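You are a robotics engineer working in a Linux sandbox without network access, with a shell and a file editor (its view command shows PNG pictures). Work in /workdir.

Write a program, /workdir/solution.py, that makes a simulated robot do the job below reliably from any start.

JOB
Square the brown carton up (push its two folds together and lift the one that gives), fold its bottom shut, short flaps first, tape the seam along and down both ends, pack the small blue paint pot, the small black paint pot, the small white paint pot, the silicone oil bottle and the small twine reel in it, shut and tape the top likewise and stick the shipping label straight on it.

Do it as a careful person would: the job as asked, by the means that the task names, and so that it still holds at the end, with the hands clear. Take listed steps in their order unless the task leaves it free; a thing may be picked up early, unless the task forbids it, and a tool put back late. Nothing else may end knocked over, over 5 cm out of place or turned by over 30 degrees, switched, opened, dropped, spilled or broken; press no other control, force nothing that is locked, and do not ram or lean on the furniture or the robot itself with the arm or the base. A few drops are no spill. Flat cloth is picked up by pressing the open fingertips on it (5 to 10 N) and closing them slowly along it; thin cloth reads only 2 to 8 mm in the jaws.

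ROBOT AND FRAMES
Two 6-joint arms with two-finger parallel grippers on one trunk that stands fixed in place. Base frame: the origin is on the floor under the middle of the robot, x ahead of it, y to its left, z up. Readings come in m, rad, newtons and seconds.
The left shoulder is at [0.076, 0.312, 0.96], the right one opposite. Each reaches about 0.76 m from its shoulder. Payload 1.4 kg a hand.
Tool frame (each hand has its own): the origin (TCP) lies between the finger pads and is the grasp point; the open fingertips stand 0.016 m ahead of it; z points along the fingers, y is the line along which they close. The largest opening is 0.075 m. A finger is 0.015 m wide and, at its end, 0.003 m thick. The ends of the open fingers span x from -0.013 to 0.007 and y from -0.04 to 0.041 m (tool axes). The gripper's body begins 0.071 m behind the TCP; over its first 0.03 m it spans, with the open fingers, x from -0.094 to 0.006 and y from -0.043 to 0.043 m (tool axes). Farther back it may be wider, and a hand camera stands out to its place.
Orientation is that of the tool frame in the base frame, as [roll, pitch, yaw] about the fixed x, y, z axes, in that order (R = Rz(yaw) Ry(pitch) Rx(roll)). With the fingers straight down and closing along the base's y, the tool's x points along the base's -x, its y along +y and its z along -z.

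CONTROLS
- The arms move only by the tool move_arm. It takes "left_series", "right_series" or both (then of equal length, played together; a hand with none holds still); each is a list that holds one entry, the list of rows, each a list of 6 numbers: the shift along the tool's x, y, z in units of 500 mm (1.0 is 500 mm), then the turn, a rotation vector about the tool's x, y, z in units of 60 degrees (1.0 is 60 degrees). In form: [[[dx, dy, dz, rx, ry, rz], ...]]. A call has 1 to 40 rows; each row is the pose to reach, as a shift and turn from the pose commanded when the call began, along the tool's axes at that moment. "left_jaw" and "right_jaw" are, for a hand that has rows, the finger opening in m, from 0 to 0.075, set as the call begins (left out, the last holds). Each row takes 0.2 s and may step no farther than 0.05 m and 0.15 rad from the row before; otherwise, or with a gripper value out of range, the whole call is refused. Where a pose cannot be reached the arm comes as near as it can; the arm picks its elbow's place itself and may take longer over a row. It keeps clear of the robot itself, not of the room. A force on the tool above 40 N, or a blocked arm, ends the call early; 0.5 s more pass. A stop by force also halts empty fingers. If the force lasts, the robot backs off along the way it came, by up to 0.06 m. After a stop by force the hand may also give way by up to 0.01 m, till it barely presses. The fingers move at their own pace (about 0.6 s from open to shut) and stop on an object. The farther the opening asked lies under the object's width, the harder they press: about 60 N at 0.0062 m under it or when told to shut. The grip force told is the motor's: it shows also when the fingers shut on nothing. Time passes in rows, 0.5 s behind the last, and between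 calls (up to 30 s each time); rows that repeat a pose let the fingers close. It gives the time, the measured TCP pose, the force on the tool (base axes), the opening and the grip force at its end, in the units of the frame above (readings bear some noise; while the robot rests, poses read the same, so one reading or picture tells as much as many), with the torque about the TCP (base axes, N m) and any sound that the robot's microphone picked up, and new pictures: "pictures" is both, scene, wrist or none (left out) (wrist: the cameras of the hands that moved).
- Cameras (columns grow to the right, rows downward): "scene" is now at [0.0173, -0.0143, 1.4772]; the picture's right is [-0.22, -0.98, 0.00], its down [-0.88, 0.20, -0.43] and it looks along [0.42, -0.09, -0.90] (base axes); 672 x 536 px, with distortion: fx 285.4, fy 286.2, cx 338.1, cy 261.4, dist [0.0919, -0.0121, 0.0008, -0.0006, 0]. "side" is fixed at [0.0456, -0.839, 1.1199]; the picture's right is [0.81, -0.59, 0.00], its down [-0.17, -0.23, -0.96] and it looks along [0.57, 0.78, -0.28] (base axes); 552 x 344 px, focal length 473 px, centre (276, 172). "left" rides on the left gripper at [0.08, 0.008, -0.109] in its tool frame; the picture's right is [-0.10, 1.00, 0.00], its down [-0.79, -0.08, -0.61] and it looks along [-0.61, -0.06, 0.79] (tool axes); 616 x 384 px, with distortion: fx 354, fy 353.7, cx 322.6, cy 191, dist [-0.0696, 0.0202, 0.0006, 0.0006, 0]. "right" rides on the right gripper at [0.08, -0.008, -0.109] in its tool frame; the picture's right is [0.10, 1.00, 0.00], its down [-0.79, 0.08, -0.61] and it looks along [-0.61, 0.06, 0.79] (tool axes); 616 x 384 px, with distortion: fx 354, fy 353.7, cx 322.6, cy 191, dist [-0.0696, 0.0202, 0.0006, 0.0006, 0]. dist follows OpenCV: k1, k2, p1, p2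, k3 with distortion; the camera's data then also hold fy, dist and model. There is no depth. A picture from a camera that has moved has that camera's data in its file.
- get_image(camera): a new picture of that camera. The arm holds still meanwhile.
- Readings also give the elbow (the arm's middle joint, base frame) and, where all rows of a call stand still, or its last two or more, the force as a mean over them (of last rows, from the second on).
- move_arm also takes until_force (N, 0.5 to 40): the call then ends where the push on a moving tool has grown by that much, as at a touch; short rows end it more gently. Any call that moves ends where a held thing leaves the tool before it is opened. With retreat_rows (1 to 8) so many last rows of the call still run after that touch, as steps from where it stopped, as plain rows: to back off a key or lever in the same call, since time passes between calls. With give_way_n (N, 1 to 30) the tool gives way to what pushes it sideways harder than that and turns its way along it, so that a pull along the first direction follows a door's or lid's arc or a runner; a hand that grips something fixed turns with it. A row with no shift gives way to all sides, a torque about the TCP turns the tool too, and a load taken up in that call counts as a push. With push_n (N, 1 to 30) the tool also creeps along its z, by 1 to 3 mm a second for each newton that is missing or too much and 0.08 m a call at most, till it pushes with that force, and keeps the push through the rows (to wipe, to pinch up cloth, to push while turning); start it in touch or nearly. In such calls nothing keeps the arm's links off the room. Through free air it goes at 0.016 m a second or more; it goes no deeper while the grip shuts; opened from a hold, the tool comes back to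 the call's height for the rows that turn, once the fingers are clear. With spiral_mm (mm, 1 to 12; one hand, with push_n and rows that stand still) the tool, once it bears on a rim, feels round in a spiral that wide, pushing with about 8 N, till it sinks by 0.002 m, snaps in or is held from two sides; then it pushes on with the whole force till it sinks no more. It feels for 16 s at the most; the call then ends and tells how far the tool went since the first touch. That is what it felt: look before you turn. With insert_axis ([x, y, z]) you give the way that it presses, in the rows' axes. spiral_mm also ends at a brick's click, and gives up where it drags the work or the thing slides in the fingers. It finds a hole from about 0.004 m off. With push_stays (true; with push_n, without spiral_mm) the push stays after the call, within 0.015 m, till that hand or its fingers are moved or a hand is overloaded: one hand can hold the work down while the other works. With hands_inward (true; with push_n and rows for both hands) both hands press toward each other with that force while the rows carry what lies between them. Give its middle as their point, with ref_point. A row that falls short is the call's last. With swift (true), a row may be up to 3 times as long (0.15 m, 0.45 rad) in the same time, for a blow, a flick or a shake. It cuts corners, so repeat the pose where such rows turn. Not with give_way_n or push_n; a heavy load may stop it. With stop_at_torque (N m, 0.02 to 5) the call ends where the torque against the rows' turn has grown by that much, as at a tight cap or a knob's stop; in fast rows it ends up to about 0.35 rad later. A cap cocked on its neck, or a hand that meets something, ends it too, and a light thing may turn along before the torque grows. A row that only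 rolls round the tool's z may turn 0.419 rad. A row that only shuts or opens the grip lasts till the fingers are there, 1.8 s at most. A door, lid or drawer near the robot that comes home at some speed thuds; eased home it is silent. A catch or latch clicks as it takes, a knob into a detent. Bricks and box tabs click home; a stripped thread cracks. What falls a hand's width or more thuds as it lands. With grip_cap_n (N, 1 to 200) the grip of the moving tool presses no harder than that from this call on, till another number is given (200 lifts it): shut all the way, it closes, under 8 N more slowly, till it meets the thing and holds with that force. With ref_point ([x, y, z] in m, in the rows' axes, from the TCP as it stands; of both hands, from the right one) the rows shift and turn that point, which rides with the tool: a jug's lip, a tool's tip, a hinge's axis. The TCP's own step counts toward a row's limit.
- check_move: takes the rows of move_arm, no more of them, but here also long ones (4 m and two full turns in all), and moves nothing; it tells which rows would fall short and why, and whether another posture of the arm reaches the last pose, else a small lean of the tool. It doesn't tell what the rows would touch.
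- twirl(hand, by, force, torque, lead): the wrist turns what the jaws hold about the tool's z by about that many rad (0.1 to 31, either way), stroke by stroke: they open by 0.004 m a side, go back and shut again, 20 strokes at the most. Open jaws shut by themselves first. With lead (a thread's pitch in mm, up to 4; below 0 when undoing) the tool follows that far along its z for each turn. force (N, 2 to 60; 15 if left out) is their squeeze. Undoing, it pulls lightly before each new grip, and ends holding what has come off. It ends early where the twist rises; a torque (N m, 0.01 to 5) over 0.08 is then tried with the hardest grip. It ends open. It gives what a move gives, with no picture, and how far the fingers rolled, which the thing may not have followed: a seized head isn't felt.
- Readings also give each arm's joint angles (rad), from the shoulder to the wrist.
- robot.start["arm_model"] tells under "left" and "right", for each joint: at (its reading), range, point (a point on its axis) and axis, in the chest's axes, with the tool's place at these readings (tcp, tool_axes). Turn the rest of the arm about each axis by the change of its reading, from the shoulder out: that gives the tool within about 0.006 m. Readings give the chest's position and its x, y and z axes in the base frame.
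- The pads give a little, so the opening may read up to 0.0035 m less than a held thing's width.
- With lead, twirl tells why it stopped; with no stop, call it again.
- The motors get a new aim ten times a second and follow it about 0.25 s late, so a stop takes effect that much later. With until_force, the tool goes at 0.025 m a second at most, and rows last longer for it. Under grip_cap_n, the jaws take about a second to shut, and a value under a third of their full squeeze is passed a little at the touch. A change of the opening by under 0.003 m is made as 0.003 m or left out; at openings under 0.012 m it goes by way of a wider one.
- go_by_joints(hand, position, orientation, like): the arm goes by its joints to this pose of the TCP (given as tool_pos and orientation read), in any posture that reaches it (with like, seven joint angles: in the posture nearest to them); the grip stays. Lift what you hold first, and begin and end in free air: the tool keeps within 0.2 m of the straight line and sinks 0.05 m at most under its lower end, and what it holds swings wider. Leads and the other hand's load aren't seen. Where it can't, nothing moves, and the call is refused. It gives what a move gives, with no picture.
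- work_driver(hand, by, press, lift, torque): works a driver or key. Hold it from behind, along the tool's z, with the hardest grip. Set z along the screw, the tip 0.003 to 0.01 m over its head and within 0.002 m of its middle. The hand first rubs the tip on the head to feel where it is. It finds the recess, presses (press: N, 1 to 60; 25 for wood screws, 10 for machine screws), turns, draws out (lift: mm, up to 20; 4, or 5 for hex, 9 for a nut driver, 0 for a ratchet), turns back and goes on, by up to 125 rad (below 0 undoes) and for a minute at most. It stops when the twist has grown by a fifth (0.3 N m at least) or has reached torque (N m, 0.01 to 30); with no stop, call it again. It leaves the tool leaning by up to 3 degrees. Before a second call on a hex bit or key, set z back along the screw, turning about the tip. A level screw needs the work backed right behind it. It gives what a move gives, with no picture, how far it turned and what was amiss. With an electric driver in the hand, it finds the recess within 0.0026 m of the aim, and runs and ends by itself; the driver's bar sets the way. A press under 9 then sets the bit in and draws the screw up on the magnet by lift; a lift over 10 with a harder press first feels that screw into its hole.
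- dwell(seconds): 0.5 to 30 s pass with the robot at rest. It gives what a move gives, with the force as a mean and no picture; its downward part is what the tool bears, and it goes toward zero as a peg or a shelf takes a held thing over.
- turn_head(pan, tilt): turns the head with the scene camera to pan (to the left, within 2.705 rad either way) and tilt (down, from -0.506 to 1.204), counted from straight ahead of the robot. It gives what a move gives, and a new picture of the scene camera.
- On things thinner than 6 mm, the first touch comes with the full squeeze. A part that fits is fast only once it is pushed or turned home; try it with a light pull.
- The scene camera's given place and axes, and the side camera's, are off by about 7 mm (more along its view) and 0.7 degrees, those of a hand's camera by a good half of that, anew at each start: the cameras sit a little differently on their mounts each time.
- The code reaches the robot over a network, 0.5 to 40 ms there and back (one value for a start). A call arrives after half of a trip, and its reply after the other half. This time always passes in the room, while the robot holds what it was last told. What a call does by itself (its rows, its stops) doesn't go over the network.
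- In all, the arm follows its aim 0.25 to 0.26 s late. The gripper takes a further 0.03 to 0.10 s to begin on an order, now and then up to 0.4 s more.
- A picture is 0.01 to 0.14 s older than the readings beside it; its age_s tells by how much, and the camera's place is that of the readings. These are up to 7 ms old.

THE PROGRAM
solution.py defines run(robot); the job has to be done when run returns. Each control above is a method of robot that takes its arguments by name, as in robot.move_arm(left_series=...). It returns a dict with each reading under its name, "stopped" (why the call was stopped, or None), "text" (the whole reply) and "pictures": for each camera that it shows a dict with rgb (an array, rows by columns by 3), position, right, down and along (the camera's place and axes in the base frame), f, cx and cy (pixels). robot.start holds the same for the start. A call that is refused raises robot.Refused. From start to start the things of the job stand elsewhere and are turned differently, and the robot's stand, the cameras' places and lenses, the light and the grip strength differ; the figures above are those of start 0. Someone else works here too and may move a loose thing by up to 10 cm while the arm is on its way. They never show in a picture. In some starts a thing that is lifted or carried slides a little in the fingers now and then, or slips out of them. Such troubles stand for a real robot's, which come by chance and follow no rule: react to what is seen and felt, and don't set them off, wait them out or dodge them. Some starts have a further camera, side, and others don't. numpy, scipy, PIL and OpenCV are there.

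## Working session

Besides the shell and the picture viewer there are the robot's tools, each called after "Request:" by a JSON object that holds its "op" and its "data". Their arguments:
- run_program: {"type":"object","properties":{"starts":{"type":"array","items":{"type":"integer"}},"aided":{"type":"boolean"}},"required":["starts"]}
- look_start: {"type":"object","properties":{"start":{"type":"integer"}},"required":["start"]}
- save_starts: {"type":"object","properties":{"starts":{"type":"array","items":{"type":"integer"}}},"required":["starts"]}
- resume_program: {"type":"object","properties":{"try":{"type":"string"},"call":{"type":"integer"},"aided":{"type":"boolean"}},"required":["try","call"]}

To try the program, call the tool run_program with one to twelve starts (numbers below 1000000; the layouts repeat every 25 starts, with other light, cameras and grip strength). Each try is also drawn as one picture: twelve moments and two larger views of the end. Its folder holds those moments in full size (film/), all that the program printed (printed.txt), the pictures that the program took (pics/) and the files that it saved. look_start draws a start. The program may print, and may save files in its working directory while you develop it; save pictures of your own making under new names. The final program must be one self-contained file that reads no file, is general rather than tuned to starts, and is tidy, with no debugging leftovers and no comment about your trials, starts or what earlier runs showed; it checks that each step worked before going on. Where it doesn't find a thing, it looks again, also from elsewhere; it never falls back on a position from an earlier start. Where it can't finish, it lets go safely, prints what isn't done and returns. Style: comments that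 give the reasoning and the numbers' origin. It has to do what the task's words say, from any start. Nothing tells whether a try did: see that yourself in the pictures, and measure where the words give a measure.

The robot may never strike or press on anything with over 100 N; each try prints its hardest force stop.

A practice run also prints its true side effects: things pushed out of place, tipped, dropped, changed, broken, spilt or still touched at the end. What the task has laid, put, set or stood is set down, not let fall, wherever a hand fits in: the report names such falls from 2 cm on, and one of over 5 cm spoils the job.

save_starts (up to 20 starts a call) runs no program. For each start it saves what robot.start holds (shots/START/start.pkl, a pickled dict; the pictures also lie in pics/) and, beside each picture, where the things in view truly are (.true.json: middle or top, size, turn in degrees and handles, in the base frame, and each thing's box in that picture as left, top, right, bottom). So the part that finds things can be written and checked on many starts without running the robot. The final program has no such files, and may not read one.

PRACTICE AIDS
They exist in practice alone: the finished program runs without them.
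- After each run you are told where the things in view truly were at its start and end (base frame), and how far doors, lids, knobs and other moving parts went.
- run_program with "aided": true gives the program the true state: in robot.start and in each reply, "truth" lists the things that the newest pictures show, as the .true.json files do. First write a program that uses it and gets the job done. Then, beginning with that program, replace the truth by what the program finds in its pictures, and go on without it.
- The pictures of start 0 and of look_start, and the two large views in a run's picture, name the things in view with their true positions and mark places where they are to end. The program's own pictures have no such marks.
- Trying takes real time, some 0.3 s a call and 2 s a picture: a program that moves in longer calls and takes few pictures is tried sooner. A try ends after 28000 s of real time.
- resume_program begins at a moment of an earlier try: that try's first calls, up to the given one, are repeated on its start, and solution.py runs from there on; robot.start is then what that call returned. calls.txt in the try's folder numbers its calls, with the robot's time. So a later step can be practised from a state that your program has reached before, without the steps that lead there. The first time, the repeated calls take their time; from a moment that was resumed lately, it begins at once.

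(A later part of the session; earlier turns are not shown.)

```bash
cd /workdir; ls; ls runs; cat kin.py; cat lib.py
```

```text
__pycache__
geo.py
kin.py
lib.py
logs.py
mont.py
pics
runs
s1.py
s2.py
shots
solution.py
start0
stiff.py
tr.py
v
vis.py
003_start6
004_start6
005_start6
006_start6
007_start15
008_start15
009_start15
010_start15
011_start15
012_start15
import numpy as np
from scipy.spatial.transform import Rotation as Rot
SIDE={'left':-1,'right':1}
SH_Z=0.96; R0=0.02; L1=0.264; L2=0.25224; BEND=0.2402; L3=0.074
TCP=np.array([0.044,0,0.166])
LO=np.array([-2.583,-1.536,0.035,-1.536,0.035,-2.059]); HI=np.array([3.019,2.059,3.054,1.536,3.107,2.059])
UP=np.array([0,0,1.])
def unit(v):
    v=np.asarray(v,float); return v/np.linalg.norm(v)
def rot(axis,deg): return Rot.from_rotvec(unit(axis)*np.radians(deg)).as_matrix()
def Rx(d): return rot([1,0,0],d)
def Ry(d): return rot([0,1,0],d)
def Rz(d): return rot([0,0,1],d)
def T(p=(0,0,0),R=None):
    M=np.eye(4); M[:3,3]=p
    if R is not None: M[:3,:3]=R
    return M
def inv(M): return T(-M[:3,:3].T@M[:3,3],M[:3,:3].T)
def app(M,p): return np.asarray(p,float)@M[:3,:3].T+M[:3,3]
def axes(z,x):
    z=unit(z); x=np.asarray(x,float); x=unit(x-z*(x@z)); return np.c_[x,np.cross(z,x),z]
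DOWN=np.diag([-1.,1,-1])
def links(h,q):
    s=SIDE[h]; az=s*q[0]; e=np.array([np.cos(az),np.sin(az),0]); t=np.array([-e[1],e[0],0])
    d=lambda a:np.cos(a)*e+np.sin(a)*UP
    sh=np.array([0.06,-0.3*s,SH_Z])+R0*e
    a=np.pi/2-q[1]; el=sh+L1*d(a); w5=el+L2*d(a-q[2]+BEND); l=d(a-q[2]-q[3]); w6=w5+L3*l
    R=np.c_[np.cross(t,l),t,l]@Rx(np.degrees(s*(q[4]-np.pi/2)))@Rz(np.degrees(s*q[5]))
    return sh,el,w5,w6,T(w6+R@TCP,R)
def fk(h,q): return links(h,q)[4]
def ik(h,M):
    """joints and the smallest margin to a limit (rad; below 0: out of reach)"""
    s=SIDE[h]; R=M[:3,:3]; w6=M[:3,3]-R@TCP-[0.06,-0.3*s,SH_Z]
    az=np.arctan2(w6[1],w6[0]); e=np.array([np.cos(az),np.sin(az),0]); t=np.array([-e[1],e[0],0])
    z=R[:,2]; ph=np.arctan2(z[2],z@e)
    if ph>np.pi/2: ph-=2*np.pi
    l=np.cos(ph)*e+np.sin(ph)*UP
    r=w6@e-R0-L3*np.cos(ph); zz=w6[2]-L3*np.sin(ph); d=np.hypot(r,zz)
    c=(d*d-L1*L1-L2*L2)/(2*L1*L2); b=np.arccos(np.clip(c,-1,1))
    a=np.arctan2(zz,r)+np.arctan2(L2*np.sin(b),L1+L2*np.cos(b))
    N=np.c_[np.cross(t,l),t,l].T@R
    q=np.array([s*az,np.pi/2-a,b+BEND,a-b-BEND-ph,np.pi/2+s*np.arctan2(-N[1,2],N[2,2]),s*np.arctan2(-N[0,1],N[0,0])])
    m=min((q-LO).min(),(HI-q).min(),(L1+L2-0.005-d)*10)
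    return q,m
def jac(h,q):
    M=fk(h,q); J=np.zeros((6,6))
    for i in range(6):
        d=np.zeros(6); d[i]=1e-5; N=fk(h,q+d)
        J[:3,i]=(N[:3,3]-M[:3,3])/1e-5; J[3:,i]=Rot.from_matrix(N[:3,:3]@M[:3,:3].T).as_rotvec()/1e-5
    return J
import numpy as np, time, os, cv2, json, pickle
from kin import *
np.set_printoptions(precision=3,suppress=True,linewidth=200)
HANDS=('left','right')
def reading(r,h): return T(r[h+'_tool_pos'],Rot.from_euler('xyz',r[h+'_orientation']).as_matrix())
def gap(A,B):
    return np.linalg.norm(A[:3,3]-B[:3,3]),np.linalg.norm(Rot.from_matrix(A[:3,:3].T@B[:3,:3]).as_rotvec())
def blend(A,B,u):
    rv=Rot.from_matrix(A[:3,:3].T@B[:3,:3]).as_rotvec()
    return T(A[:3,3]*(1-u)+B[:3,3]*u,A[:3,:3]@Rot.from_rotvec(rv*u).as_matrix())
def moved(M,d):
    M=M.copy(); M[:3,3]+=d; return M
class Bot:
    def __init__(s,robot):
        s.robot=robot; s.r=robot.start; s.truth={}; s.pics={}; s.n=0
        s.note(s.r)
        s.cmd={h:reading(s.r,h) for h in HANDS}
    def note(s,r):
        if 'left_tool_pos' in r: s.r=r
        for t in r.get('truth') or []: s.truth[t['name']]=t
        s.pics.update(r.get('pictures') or {})
        return r
    def pose(s,h): return reading(s.r,h)
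    def force(s,h): return np.array(s.r[h+'_ft_force'])
    def look(s,cam):
        s.note(s.robot.get_image(camera=cam)); return s.pics[cam]
    def head(s,pan,tilt):
        s.note(s.robot.turn_head(pan=pan,tilt=tilt)); return s.pics['scene']
    def play(s,paths,jaws=None,**kw):
        """paths: hand -> list of row poses"""
        n=max(len(p) for p in paths.values())
        paths={h:list(p)+[p[-1]]*(n-len(p)) for h,p in paths.items()}
        pics=kw.pop('pictures',None)
        for i in range(0,n,40):
            a=dict(kw)
            if pics and i+40>=n: a['pictures']=pics
            for h,p in paths.items():
                I=inv(s.cmd[h]); rows=[]
                for M in p[i:i+40]:
                    D=I@M; rows.append([float(x) for x in np.r_[D[:3,3]/0.5,Rot.from_matrix(D[:3,:3]).as_rotvec()/(np.pi/3)]])
                a[h+'_series']=[rows]
                if jaws and h in jaws and i==0: a[h+'_jaw']=float(jaws[h])
            r=s.note(s.robot.move_arm(**a)); s.n+=1
            for h,p in paths.items():
                short=[k for k in r if k.startswith(h+' hand')]
                if short: print('  SHORT',short[0],r[short[0]])
                s.cmd[h]=s.pose(h) if (r['stopped'] or short) else p[i:i+40][-1]
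            with open('log.pkl','ab') as f: pickle.dump(dict(n=s.n,cmd={h:s.cmd[h].copy() for h in HANDS},r={k:v for k,v in r.items() if k!='pictures'},moved=list(paths)),f)
            if r['stopped']: print('  STOP',r['stopped']); break
        return r
    def steps(s,ways,v=0.04,w=0.12):
        """ways: hand -> way points (equal number); rows played together"""
        out={h:[] for h in ways}; last={h:s.cmd[h] for h in ways}
        for k in range(len(next(iter(ways.values())))):
            n=max(int(np.ceil(max(g[0]/v,g[1]/w,1e-6))) for g in (gap(last[h],ways[h][k]) for h in ways))
            for h in ways:
                out[h]+=[blend(last[h],ways[h][k],(i+1)/n) for i in range(n)]; last[h]=ways[h][k]
        return out
    def line(s,h,*way,v=0.04,w=0.12,jaw=None,hold=0,**kw):
        p=s.steps({h:way},v,w); p[h]+=[p[h][-1]]*hold
        return s.play(p,None if jaw is None else {h:jaw},**kw)
    def both(s,L,R,v=0.04,w=0.12,jaws=None,**kw):
        return s.play(s.steps({'left':L,'right':R},v,w),jaws,**kw)
    def jpath(s,h,*way,v=0.045,w=0.14):
        out=[]; q0=np.clip(ik(h,s.cmd[h])[0],LO,HI); last=s.cmd[h]
        for M in way:
            q1,m=ik(h,M)
            if m<0: print('  UNREACHABLE',h,M[:3,3],q1,m)
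            q1=np.clip(q1,LO+0.005,HI-0.005)
            fine=[fk(h,q0+(q1-q0)*u) for u in np.linspace(0,1,200)]
            for a,b in zip(fine,fine[1:]):
                d,t=gap(last,b)
                if d>v or t>w: out.append(a); last=a
            out.append(fine[-1]); last=fine[-1]; q0=q1
        return out
    def swing(s,h,*way,jaw=None,**kw):
        return s.play({h:s.jpath(h,*way)},None if jaw is None else {h:jaw},**kw)
    def grip(s,h,jaw,rows=3,**kw): return s.play({h:[s.cmd[h]]*rows},{h:jaw},**kw)
    def show(s,h,tag=''):
        M=s.pose(h); C=s.cmd[h]
        print(f"[{s.n}] t{s.r['time']} {tag} {h} p",M[:3,3],'err',np.round((M[:3,3]-C[:3,3])*1000,1),np.round(np.degrees(Rot.from_matrix(M[:3,:3]@C[:3,:3].T).as_rotvec()),1),'F',s.r[h+'_ft_force'],'o',s.r[h+'_opening'],s.r[h+'_finger_force'],s.r.get('sound',''))
CAM={'left':([0.08,0.008,-0.109],[-0.10,1,0],[-0.61,-0.06,0.79]),'right':([0.08,-0.008,-0.109],[0.10,1,0],[-0.61,0.06,0.79])}
def cam_in_tool(h):
    p,r,a=CAM[h]; return T(p,axes(a,r))
def view_pose(h,eye,target,row=-0.25):
    """tool poses that put the hand camera at eye looking at target: the one with the best margin"""
    best=None
    for a in range(0,360,10):
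        R=axes(np.subtract(target,eye),[0.01,1,0.02])@Rz(a)@Rx(np.degrees(row))
        M=T(eye,R)@inv(cam_in_tool(h)); q,m=ik(h,M)
        low=min(app(M,p)[2] for p in ([0,0.04,0.016],[0,-0.04,0.016],[-0.094,0.05,-0.07],[-0.094,-0.05,-0.07],[0.1,0,-0.11]))
        sc=min(m,0.15)+min(low,0.86)
        if m>0 and (best is None or sc>best[0]): best=(sc,M,low)
    return best

def carton(b,cam='scene'):
    if cam: b.truth={}; b.look(cam)
    t=b.truth; c=t.get('brown carton',{})
    print('   carton',c.get('centre'),c.get('yaw'),c.get('tilt'),' '.join(f"{''.join(w[0] for w in n.split()[2:])}={v['now']}" for n,v in sorted(t.items(),key=lambda x:x[0].split()[::-1]) if 'now' in v))
def settle(b,h,M,n=1,**kw):
    for i in range(n):
        q=ik(h,b.cmd[h])[0]+ik(h,M)[0]-ik(h,b.pose(h))[0]
        b.line(h,fk(h,np.clip(q,LO+0.005,HI-0.005)),**kw)
def gun_truth(b,cam='scene'):
    b.truth.pop('red tape gun',0); b.look(cam); t=b.truth.get('red tape gun'); print('   gun',t and (t['centre'],t['handles'],t['yaw'],t['tilt']))
    if t: 
        d=np.subtract(t['centre'],t['handles'][0]); yaw=t['yaw']
        if d@(Rz(yaw)@[1,0,0])<0: yaw+=180
        return T(t['handles'][0],Rz(yaw))
def restore(b):
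    import glob, logs
    t=b.r['time']
    if t==0: return
    for f in sorted(glob.glob('/workdir/runs/*/log.pkl'))[::-1]:
        L=[e for e in logs.read(f) if e['r']['time']<=t+0.01]
        if L and all(np.allclose(L[-1]['r'][h+'_tool_pos'],b.r[h+'_tool_pos'],atol=0.0015) for h in HANDS):
            b.cmd=L[-1]['cmd']; print('restored from',f); return
    print('NOT RESTORED')
```

```bash
cd /workdir; cat geo.py; cat vis.py; cat s2.py; cat tr.py; cat mont.py; nproc; free -g
```

```text
from kin import *
TABLE=0.74
# height over the TCP, farthest -x, thickness
FINGER=np.array([(-0.016,-0.012,0.003),(0,-0.022,0.007),(0.02,-0.038,0.012),(0.04,-0.058,0.018),(0.05,-0.075,0.023),(0.058,-0.097,0.028),(0.071,-0.097,0.028)])
def hand_points(o):
    P=[]
    for h in (-0.016,-0.008,0,0.01,0.02,0.03,0.04,0.05,0.058,0.071):
        x0=np.interp(h,FINGER[:,0],FINGER[:,1]); t=np.interp(h,FINGER[:,0],FINGER[:,2])
        for x in np.linspace(x0,0.006,2+int(-x0/0.025)):
            for y in (o/2,o/2+t): P+=[(x,y,-h),(x,-y,-h)]
    for x in (-0.088,-0.057,-0.025,0.006):
        for y in (-0.043,0,0.043): P+=[(x,y,-0.073),(x,y,-0.087)]
    for h in (0.105,0.125,0.145):
        for a in np.arange(8)*np.pi/4: P.append((-0.044+0.03*np.cos(a),0.03*np.sin(a),-h))
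    P+=[(-0.095,y,-0.108) for y in (-0.015,0.015)]+[(x,0,-0.112) for x in (0.01,0.035,0.06)]
    P+=[(0.086+dx,dy,-0.117+dz) for dx,dz in ((0.017,0),(-0.017,0),(0,0.017),(0,-0.017)) for dy in (-0.02,0.02)]
    return np.array(P)
def arm_balls(h,q):
    sh,el,w5,w6,M=links(h,q); l=unit(w6-w5); t=np.cross(UP,unit((w5-sh)*[1,1,0]+1e-9)); x5=np.cross(t,l)
    B=[(w6,0.036),(w6-0.05*x5,0.036),(w5,0.045),(w5-0.04*x5+0.03*l,0.035)]+[(el+(w5-el)*u,0.05) for u in (0,0.25,0.5,0.75)]+[(sh+(el-sh)*u,0.055) for u in (0.33,0.66)]
    return np.array([b[0] for b in B]),np.array([b[1] for b in B])
def box(M,size): return (inv(M),np.asarray(size,float)/2)
def distance(P,boxes):
    d=np.full(len(P),9.)
    for I,half in boxes:
        e=np.abs(app(I,P))-half; d=np.minimum(d,np.linalg.norm(np.maximum(e,0),axis=1)+np.minimum(e.max(1),0))
    return d
def clearance(h,M,o,boxes,skip=0.0,q=None):
    P=hand_points(o); P=P[P[:,2]<=0.0161-skip]
    if q is None: q=ik(h,M)[0]
    C,r=arm_balls(h,q)
    return min(distance(app(M,P),boxes).min(),(distance(C,boxes)-r).min())
def aim(head,tilt,roll=0):
    """tool z leans by tilt from straight down toward the compass heading head; roll 0: camera underneath"""
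    return Rz(head)@Ry(-tilt)@DOWN@Rz(roll)
KP=np.array([80,80,80,10,10,10.])
def pressed(h,M,F,at=(0,0,0)):
    q=ik(h,M)[0]; F=np.asarray(F,float)
    return fk(h,q+jac(h,q).T@np.r_[F,np.cross(M[:3,:3]@np.asarray(at,float),F)]/KP)
ROLLER=np.array([0.234,-0.032,0]); GUN_COM=np.array([0.115,0.012,0]); GUN_W=3.7
def gun_grip(beta,rev,gx=0.03,gz=-0.002):
    z=np.array([np.sin(np.radians(beta)),0,-np.cos(np.radians(beta))])
    return T([gx,0,gz],axes(z,[1 if rev else -1,0,0.0]))
def gun_at(c,u,al):
    a=np.radians(al); x=-UP*np.cos(a)-u*np.sin(a); y=-u*np.cos(a)+UP*np.sin(a)
    R=np.c_[x,y,np.cross(x,y)]; return T(c-R@ROLLER,R)
def loaded(h,M,g): return pressed(h,M,[0,0,GUN_W],app(inv(g),GUN_COM))
HL,HW,HH,FLAP=0.1055,0.078,0.0505,0.076
def carton_boxes(C,top=0,bottom=0):
    """carton frame: x along the seam's normal (width), y along the seam, z from bottom to top; walls and straight flaps as thin plates"""
    z0=-HH-(FLAP if bottom==0 else 0); z1=HH+(FLAP if top==0 else 0); m=(z0+z1)/2; hgt=z1-z0
    return [box(C@T([s*HW,0,m]),[0.003,2*HL,hgt]) for s in (1,-1)]+[box(C@T([0,s*HL,m]),[2*HW,0.003,hgt]) for s in (1,-1)]
TABLE_BOX=box(T([0.7,0,0.64]),[0.8,1.6,0.2])
def flap_grip(end,normal,s,gamma,flip,depth=0.018):
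    n=np.array(normal,float); a=np.array([0,0,-end*1.]); t=np.cross(n,a)
    p=n*(HL if normal[1] else HW)+t*s-a*(HH+FLAP-depth)
    z=a*np.cos(np.radians(gamma))+t*np.sin(np.radians(gamma))
    return T(p,np.c_[np.cross(n*flip,z),n*flip,z])
import numpy as np, cv2, json
from kin import *
def load(f):
    d=json.load(open(f.replace('.png','.json'))); d['rgb']=cv2.imread(f)[:,:,::-1].copy(); return d
def cam_pose(c):
    R=np.c_[c['right'],c['down'],c['along']]; U,_,V=np.linalg.svd(R); return T(c['position'],U@V)
def project(c,P,M=None):
    q=app(inv(cam_pose(c) if M is None else M),P); z=np.maximum(q[...,2],1e-4); x=q[...,0]/z; y=q[...,1]/z
    k1,k2,p1,p2,_=c.get('dist',[0]*5); r=np.minimum(x*x+y*y,4); k=1+k1*r+k2*r*r
    return np.stack([c['cx']+c['f']*(x*k+2*p1*x*y+p2*(r+2*x*x)),c['cy']+c.get('fy',c['f'])*(y*k+p1*(r+2*y*y)+2*p2*x*y)],-1)
def ray(c,uv,M=None):
    K=np.array([[c['f'],0,c['cx']],[0,c.get('fy',c['f']),c['cy']],[0,0,1]])
    uv=np.asarray(uv,float); n=cv2.undistortPoints(uv.reshape(-1,1,2),K,np.array(c.get('dist',[0.]*5),float)).reshape(uv.shape)
    return np.concatenate([n,np.ones(n.shape[:-1]+(1,))],-1)@(cam_pose(c) if M is None else M)[:3,:3].T
def on_plane(c,uv,z,M=None):
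    d=ray(c,uv,M); p=(cam_pose(c) if M is None else M)[:3,3]; return p+d*((z-p[2])/d[...,2:3])
def rectify(c,F,xr,yr,res,M=None):
    """picture of the plane z=0 of frame F: rows run along -x, columns along -y"""
    X,Y=np.meshgrid(np.arange(xr[1],xr[0],-res),np.arange(yr[1],yr[0],-res),indexing='ij')
    uv=project(c,app(F,np.stack([X,Y,0*X],-1)),M).astype(np.float32)
    return cv2.remap(c['rgb'],uv[...,0],uv[...,1],cv2.INTER_CUBIC)
def grid(im,xr,yr,res,step=0.02):
    im=im[:,:,::-1].copy(); o=im.copy()
    for x in np.arange(np.ceil(xr[0]/step)*step,xr[1],step):
        r=int(round((xr[1]-x)/res)); cv2.line(o,(0,r),(im.shape[1],r),(255,255,255),1); cv2.putText(im,'%d'%round(x*1000),(0,r-2),0,0.35,(255,0,0),1)
    for y in np.arange(np.ceil(yr[0]/step)*step,yr[1],step):
        r=int(round((yr[1]-y)/res)); cv2.line(o,(r,0),(r,im.shape[0]),(255,255,255),1); cv2.putText(im,'%d'%round(y*1000),(r+1,10),0,0.35,(255,0,0),1)
    return cv2.addWeighted(im,0.75,o,0.25,0)
from geo import *
import itertools
def lying(x,y,yaw,near):  # near: end toward the robot
    return T([x,y,TABLE+HW+0.002],Rz(yaw)@Ry(-90*near))
def standing(x,y,yaw,up): return T([x,y,TABLE+HH+FLAP],Rz(yaw)@(np.eye(3) if up>0 else Ry(180)))
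def score(h,C,g):
    M=C@g; q,m=ik(h,M)
    if m<0: return m
    c=clearance(h,M,0.03,carton_boxes(C)+[TABLE_BOX],q=q)
    return m if c>0.004 else -5
for h in ('right','left'):
  for x,y in ((0.38,-0.1),(0.48,-0.25)):
    res=[]
    for end,n,gamma,flip in itertools.product((-1,),((1,0,0),(-1,0,0),(0,1,0),(0,-1,0)),range(-90,91,10),(1,-1)):
      half=HW if n[1] else HL
      for s in (-(half-0.025),-0.02,0.02,half-0.025):
        g=flap_grip(end,n,s,gamma,flip)
        a=max((score(h,lying(x,y,yw,-1),g),yw) for yw in (-20,0,20))
        if a[0]<0: continue
        e=[(score(h,standing(x,y,yw,-1),g),yw) for yw in range(-180,180,15)]
        ok=[yw for m,yw in e if m>0.08]
        res.append((min(a[0],max(e)[0]),n,round(s,3),gamma,flip,'start',round(a[0],2),a[1],ok))
    res.sort(key=lambda r:-r[0]); print(h,x,y)
    for r in res[:7]: print('  ',round(r[0],2),*r[1:])
import json,glob,sys
def things(s):
    out={}
    for f in glob.glob(f'shots/{s}/pics/000_*.true.json'):
        for t in json.load(open(f))['things']: out.setdefault(t['name'],t)
    return out
if __name__=='__main__':
  for s in range(int(sys.argv[1]),int(sys.argv[2])):
    T=things(s)
    print('--',s)
    for n,t in T.items():
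        if 'moves' in t: continue
        print('  ',n,t.get('centre',t.get('top')),t['size'],t['yaw'],t.get('foot_top_z'))
import sys,cv2,numpy as np,os,glob
# mont.py out cols scale files...
out,cols,sc=sys.argv[1],int(sys.argv[2]),float(sys.argv[3])
ims=[]
if os.path.exists(out): os.remove(out)
for f in sys.argv[4:]:
    crop=None
    if ':' in f: f,c=f.split(':'); crop=[int(x) for x in c.split(',')]
    im=cv2.imread(f)
    if crop: im=im[crop[1]:crop[3],crop[0]:crop[2]]
    im=cv2.resize(im,None,fx=sc,fy=sc,interpolation=cv2.INTER_CUBIC if sc>1 else cv2.INTER_AREA)
    cv2.putText(im,os.path.basename(f)[:-4],(3,14),0,0.45,(0,0,255),1)
    ims.append(im)
H=max(i.shape[0] for i in ims);W=max(i.shape[1] for i in ims)
ims=[cv2.copyMakeBorder(i,0,H-i.shape[0],0,W-i.shape[1],0) for i in ims]
while len(ims)%cols: ims.append(np.zeros_like(ims[0]))
cv2.imwrite(out,np.vstack([np.hstack(ims[i:i+cols]) for i in range(0,len(ims),cols)]))
2
               total        used        free      shared  buff/cache   available
Mem:               3           0           3           0           0           3
Swap:              0           0           0
```

```bash
cd /workdir; cat solution.py; cat logs.py; ls runs/009_start15 runs/009_start15/film; cat runs/009_start15/calls.txt | cut -c1-160 | tail -40; cat runs/009_start15/out.txt; python3 tr.py 15 16
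```

```text
import sys; sys.path.insert(0,'/workdir')
from lib import *
from geo import *
def run(robot):
    sys.stdout=open('out.txt','w',buffering=1)
    b=Bot(robot); h='right'; restore(b)
    g=gun_grip(25,1,0.02)
    u=Rz(105)@[1,0,0]; c=np.array([0.48,-0.34,0.752+0.012])
    A=lambda s,z,al:gun_at(c+u*s+UP*z,u,al)@g
    off=np.zeros(6)
    def cmd(s,z,al,F):
        M=A(s,z,al); q=ik(h,M)[0]; J=jac(h,q); Fr=np.array([0,0,-F]); W=np.array([0,0,GUN_W])
        w=np.r_[Fr+W,np.cross(M[:3,:3]@app(inv(g),ROLLER),Fr)+np.cross(M[:3,:3]@app(inv(g),GUN_COM),W)]
        return fk(h,q+J.T@w/KP+off)
    def go(s,z,al,F=0,**k):
        r=b.line(h,cmd(s,z,al,F),v=0.015,w=0.06,**k)
        P=b.pose(h)@inv(g); print('roller',(s,z,al,F),np.round((app(P,ROLLER)-c)@np.c_[u,np.cross(UP,u),UP]*1000),np.round(np.degrees(P[2,2]),1),b.r['right_ft_force'],b.r['right_wrist_torque'],[k for k in r if k not in robot.start])
    go(0,0.04,30); off+=ik(h,A(0,0.04,30))[0]-ik(h,b.pose(h))[0]; print(off); go(0,0.04,30); gun_truth(b,'side')
    go(0,0,30);go(0,0,30,5);go(0,0,30,10); gun_truth(b,'side')
    for s in (0.03,0.06,0.10): go(s,0,30,10)
    gun_truth(b,'side')
    go(0.10,0.02,30);go(0.12,0.04,30); b.look('side')
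    go(0.12,0.0,-10,8); go(0.15,0.0,-10,8); b.look('side')
    go(0.15,0.0,-30,8); b.look('side')
    go(0.10,0.0,-30,8); b.look('side')
    go(0.12,0.06,-30); b.look('side')
import pickle
def read(f):
    out=[]
    with open(f,'rb') as fh:
        while True:
            try: out.append(pickle.load(fh))
            except EOFError: return out
runs/009_start15:
calls.txt
film
film.png
log.pkl
out.txt
pics
printed.txt
solution.py

runs/009_start15/film:
00_0s.png
01_7s.png
02_8s.png
03_9s.png
04_11s.png
05_12s.png
06_14s.png
07_17s.png
08_20s.png
09_21s.png
10_32s.png
11_32s.png
1 3.4 s move_arm
2 5.1 s move_arm
3 6.6 s move_arm
4 6.6 s get_image
5 7.8 s move_arm
6 7.8 s get_image
7 8.5 s move_arm
8 8.5 s get_image
9 9.2 s move_arm
10 9.2 s get_image
11 10.0 s move_arm
12 10.0 s get_image
13 10.9 s move_arm
14 10.9 s get_image
15 12.0 s move_arm
16 12.1 s get_image
17 13.2 s move_arm
18 13.2 s get_image
19 14.5 s move_arm
20 14.5 s get_image
21 16.8 s move_arm
22 16.8 s get_image
23 16.9 s get_image
24 18.2 s move_arm
25 18.2 s get_image
26 19.7 s move_arm
27 19.7 s get_image
28 20.4 s move_arm
29 20.4 s get_image
30 21.2 s move_arm
31 21.2 s get_image
32 31.7 s dwell
33 31.7 s get_image
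[2] t5.1  left p [ 0.472 -0.     0.764] err [ 5.1 -1.2  8.8] [-0.  -1.1  0.2] F [0.5, -0.9, 0.5] o 0.0 38.2 
[2] t5.1  right p [ 0.474 -0.399  0.762] err [ 2.1 -1.3  6.4] [-0.8 -0.5 -0.3] F [-0.4, 0.9, 0.6] o 0.0 38.2 
[3] t6.6  left p [ 0.469 -0.019  0.766] err [11.4 22.7  4. ] [ 4.1 -0.9  2.2] F [1.8, 4.9, 4.5] o 0.0 38.6 
[3] t6.6  right p [ 0.471 -0.38   0.765] err [  3.3 -28.3  -4.1] [-6.9 -1.7  0.7] F [-1.2, -4.8, -0.9] o 0.0 38.6 
   carton [0.476, -0.115, 0.742] -91.0 0 lbf=0.0 rbf=-0.0 ltf=0.0 rtf=-0.0 bw=178.0 lw=2.0 rw=2.0
[4] t7.8  left p [ 0.47  -0.021  0.767] err [ 14.6  53.2 -15.9] [10.2  0.4  5.3] F [1.5, 10.9, 5.9] o 0.0 37.7 
[4] t7.8  right p [ 0.469 -0.378  0.772] err [  7.7 -58.2 -15.5] [-13.   -3.4   1.8] F [-0.3, -10.0, -0.7] o 0.0 39.0 
   carton [0.475, -0.115, 0.744] -91.0 1 lbf=0.0 rbf=-0.0 ltf=0.0 rtf=-0.0 bw=178.0 lw=2.0 rw=2.0
[5] t8.5  left p [ 0.47  -0.021  0.766] err [ 15.1  52.2 -16.3] [9.7 0.7 5.2] F [1.0, 11.1, 6.0] o 0.0 38.8 
[5] t8.5  right p [ 0.468 -0.378  0.78 ] err [  5.5 -60.1 -22.9] [-13.2  -3.1   1.7] F [-1.7, -11.0, -1.0] o 0.0 37.6 
   carton [0.475, -0.115, 0.746] -91.0 2 lbf=0.0 rbf=-0.0 ltf=0.0 rtf=-0.0 bw=178.0 lw=2.0 rw=2.0
[6] t9.2  left p [ 0.47  -0.02   0.766] err [ 14.7  46.2 -12.3] [8.8 0.2 5.1] F [1.4, 11.4, 5.9] o 0.0 38.3 
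[6] t9.2  right p [ 0.468 -0.378  0.79 ] err [  3.8 -58.4 -26.8] [-12.8  -2.3   1.7] F [-0.3, -11.4, -0.2] o 0.0 37.8 
   carton [0.474, -0.115, 0.749] -91.0 4 fbf=0.0 lbf=0.0 rbf=-0.0 ltf=0.0 rtf=-0.0 bw=177.9 lw=2.1 rw=2.1
[7] t10.0  left p [ 0.47  -0.019  0.766] err [13.9 35.7 -5.5] [ 7.1 -0.2  3.9] F [0.4, 8.8, 4.3] o 0.0 38.5 
[7] t10.0  right p [ 0.467 -0.377  0.807] err [  1.3 -54.6 -24.1] [-11.7  -1.7   1.5] F [-0.9, -9.5, -0.4] o 0.0 38.3 
   carton [0.474, -0.115, 0.754] -91.0 7 fbf=0.0 lbf=0.0 rbf=-0.0 ltf=0.0 rtf=-0.0 bw=177.9 lw=2.1 rw=2.1
[8] t10.9  left p [ 0.47  -0.017  0.765] err [13.4 25.3  0.9] [ 4.1 -0.6  2.8] F [0.7, 7.4, 8.0] o 0.0 38.0 
[8] t10.9  right p [ 0.467 -0.374  0.829] err [ -2.2 -43.5 -19.4] [-9.7 -0.4  0.8] F [-2.0, -7.3, 0.5] o 0.0 38.5 
   carton [0.474, -0.114, 0.76] -91.0 10 fbf=0.0 lbf=0.0 rbf=-0.0 ltf=0.0 rtf=-0.0 bw=177.9 lw=2.1 rw=2.1
[9] t12.0  left p [ 0.469 -0.015  0.764] err [13.1 15.6  7.4] [ 1.9 -1.1  1.9] F [0.7, 7.4, 6.9] o 0.0 38.2 
[9] t12.0  right p [ 0.471 -0.367  0.851] err [  1.  -59.6 -20.2] [-12.3  -2.2   0.8] F [-0.6, -11.0, 1.7] o 0.0 38.2 
   carton [0.476, -0.112, 0.766] -91.0 14 fbf=0.0 lbf=0.0 rbf=-0.0 ltf=0.0 rtf=-0.0 bw=177.9 lw=2.1 rw=2.1
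[10] t13.2  left p [ 0.47  -0.009  0.762] err [13.9 14.6 10.4] [ 1.2 -0.8  1.8] F [-1.3, 8.5, 7.8] o 0.0 38.5 
[10] t13.2  right p [ 0.477 -0.355  0.874] err [  7.4 -82.4 -20. ] [-16.2  -5.3   0.2] F [1.7, -16.3, 4.9] o 0.0 37.7 
   carton [0.478, -0.105, 0.773] -90.0 17 fbf=0.0 lbf=0.0 rbf=-0.0 ltf=0.0 rtf=-0.0 bw=177.9 lw=2.1 rw=2.1
  STOP stopped in row 3 (right hand): the force on the tool passed its limit at 40 N (the readings are from after the stop); the commanded pose is now the measured one
[11] t14.5  left p [0.472 0.001 0.761] err [0. 0. 0.] [0. 0. 0.] F [-1.5, 4.2, 4.0] o 0.0 38.1 
[11] t14.5  right p [ 0.484 -0.319  0.888] err [0. 0. 0.] [0. 0. 0.] F [0.5, -1.1, 0.5] o 0.0 38.5 
   carton [0.482, -0.102, 0.745] -89.0 2 bbf=-0.0 lbf=-0.0 rbf=-0.0 ltf=-0.0 rtf=-0.0 bw=132.3 lw=47.7 rw=47.7
[12] t16.8  left p [ 0.472 -0.003  0.761] err [16.3 18.9 10.3] [ 1.6 -0.8  2.6] F [0.4, 11.0, 9.3] o 0.0 38.6 
[12] t16.8  right p [ 0.475 -0.187  0.909] err [ 5.3  0.3 16.7] [ 3.1 -0.3 -1.6] F [1.0, -3.0, 2.8] o 0.0 38.2 
   carton [0.481, -0.112, 0.744] -89.0 1 bbf=-0.0 lbf=-0.0 rbf=-0.0 ltf=-0.0 rtf=-0.0 bw=70.5 lw=109.5 rw=109.5
[13] t18.2  right p [ 0.475 -0.21   0.914] err [-0.6  6.9  4.8] [ 2.4  1.5 -0.6] F [-3.5, 1.2, 0.9] o 0.0 37.8 
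   carton [0.481, -0.114, 0.742] -89.0 0 bbf=-0.0 lbf=-0.0 rbf=-0.0 ltf=-0.0 rtf=-0.0 bw=78.9 lw=101.1 rw=101.1
[14] t19.7  right p [ 0.476 -0.247  0.916] err [0.8 9.9 6.9] [ 3.1  0.7 -1.5] F [-0.5, -0.1, 3.1] o 0.0 37.8 
   carton [0.481, -0.114, 0.742] -89.0 0 bbf=-0.0 lbf=-0.0 rbf=-0.0 ltf=-0.0 rtf=-0.0 bw=92.7 lw=87.3 rw=87.3
  SHORT right hand out of reach, approached as far as the arm can row 1 (row 1: joint 4 at its end (1 is at the shoulder); short by 0.011 m and 0.0 rad)
[15] t20.4  right p [ 0.476 -0.248  0.916] err [0. 0. 0.] [0. 0. 0.] F [-1.1, 1.0, 1.9] o 0.0 37.6 
   carton [0.481, -0.114, 0.742] -89.0 0 bbf=-0.0 lbf=-0.0 rbf=-0.0 ltf=-0.0 rtf=-0.0 bw=92.7 lw=87.3 rw=87.3
  SHORT right hand out of reach, approached as far as the arm can row 1 (row 1: joint 4 at its end (1 is at the shoulder); short by 0.006 m and 0.0 rad)
[16] t21.2  right p [ 0.476 -0.251  0.915] err [0. 0. 0.] [0. 0. 0.] F [-0.8, 1.0, 1.3] o 0.0 38.2 
   carton [0.481, -0.114, 0.742] -89.0 0 bbf=-0.0 lbf=-0.0 rbf=-0.0 ltf=-0.0 rtf=-0.0 bw=94.3 lw=85.7 rw=85.7
   carton [0.481, -0.114, 0.742] -89.0 0 bbf=0.0 lbf=-0.0 rbf=-0.0 ltf=-0.0 rtf=-0.0 bw=94.4 lw=85.6 rw=85.6
-- 15
   brown carton [0.475, -0.122, 0.742] [0.21, 0.101, 0.004] -90.0 [0.74, 0.743]
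   small blue paint pot [0.383, 0.095, 0.776] [0.044, 0.044, 0.06] 95.0 [0.746, 0.806]
   brown carton inside [0.43, -0.122, 0.821] [0.198, 0.143] -90.0 None
   small black paint pot [0.366, 0.171, 0.776] [0.044, 0.044, 0.06] 103.0 [0.746, 0.806]
   small white paint pot [0.349, 0.247, 0.776] [0.044, 0.044, 0.06] 111.0 [0.746, 0.806]
   silicone oil bottle [0.454, 0.144, 0.783] [0.032, 0.032, 0.074] 103.0 [0.746, 0.82]
   small twine reel [0.434, 0.232, 0.772] [0.044, 0.044, 0.052] -77.0 [0.746, 0.798]
   shipping label [0.589, 0.14, 0.815] [0.076, 0.114, 0.0] -90.0 [0.814, 0.816]
```

View /workdir/start0/pics/000_scene.png

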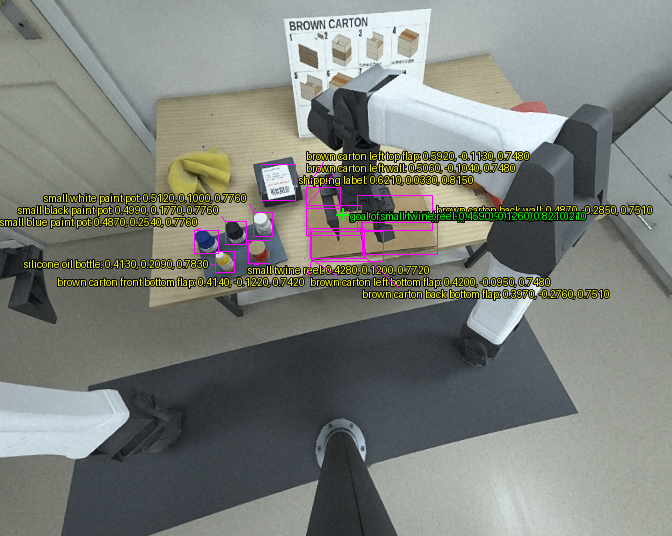

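```bash
cd /workdir; cat runs/009_start15/solution.py; ls runs/009_start15/pics | head -50; ls v
```

```text
import sys; sys.path.insert(0,'/workdir')
from lib import *
from geo import *
def run(robot):
    sys.stdout=open('out.txt','w',buffering=1)
    b=Bot(robot)
    K=T([0.475,-0.122,0.74],Rz(0))
    def tip(p,R): return K@T(p,R)@T([0.003,0,-0.016])
    RL=lambda t:Rx(-t)@Ry(-18)@DOWN
    RR=lambda t:Rx(t)@DOWN
    b.play({'left':b.jpath('left',tip([0,0.118,0.12],RL(20))),'right':b.jpath('right',tip([0,-0.272,0.12],RR(15)))},{'left':0,'right':0})
    b.both([tip([0,0.118,0.002],RL(20))],[tip([0,-0.272,0.0],RR(15))],v=0.02);b.show('left');b.show('right')
    at=[0,0,0.016]
    for F,a in ((6,0),(12,4),(12,10),(11,17),(9,25),(7,35),(5,50),(4,70),(4,90),(4,110)):
        R=0.153-0.02*min(a/45,1); c,s=np.cos(np.radians(a)),np.sin(np.radians(a))
        y=-0.105-R*c-0.008*s; z=R*s+0.003
        n=unit([0,0.21+R*c,-R*s])
        if a>30: n=np.array([0,s,-c*0.0])
        b.both([pressed('left',tip([0,0.10,0.005],RL(25+min(a,90)/6)),[0,-F,-3],at)],[pressed('right',tip([0,y,z],RR(20+a/3)),n*F+[0,0,2],at)],v=0.015,w=0.05);b.show('left');b.show('right');carton(b)
    b.look('side')
    b.both([tip([0,0.10,0.005],RL(40))],[moved(b.pose('right'),[0,-0.03,0])],v=0.01);b.show('right');carton(b)
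    b.line('right',moved(b.cmd['right'],[0,-0.04,0]),v=0.01);b.show('right');carton(b)
    b.line('right',moved(b.cmd['right'],[0,-0.04,0.0]),v=0.01);b.show('right');carton(b)
    b.line('right',moved(b.cmd['right'],[0,-0.05,0.0]),v=0.01);b.show('right');carton(b)
    robot.dwell(seconds=10); carton(b)
000_left.json
000_left.png
000_right.json
000_right.png
000_scene.json
000_scene.png
000_side.json
000_side.png
005_scene.json
005_scene.png
007_scene.json
007_scene.png
009_scene.json
009_scene.png
011_scene.json
011_scene.png
013_scene.json
013_scene.png
015_scene.json
015_scene.png
017_scene.json
017_scene.png
019_scene.json
019_scene.png
021_scene.json
021_scene.png
023_scene.json
023_scene.png
024_side.json
024_side.png
026_scene.json
026_scene.png
028_scene.json
028_scene.png
030_scene.json
030_scene.png
032_scene.json
032_scene.png
035_scene.json
035_scene.png
m.png
m2.png
s0_scene.png
s0_side.png
```

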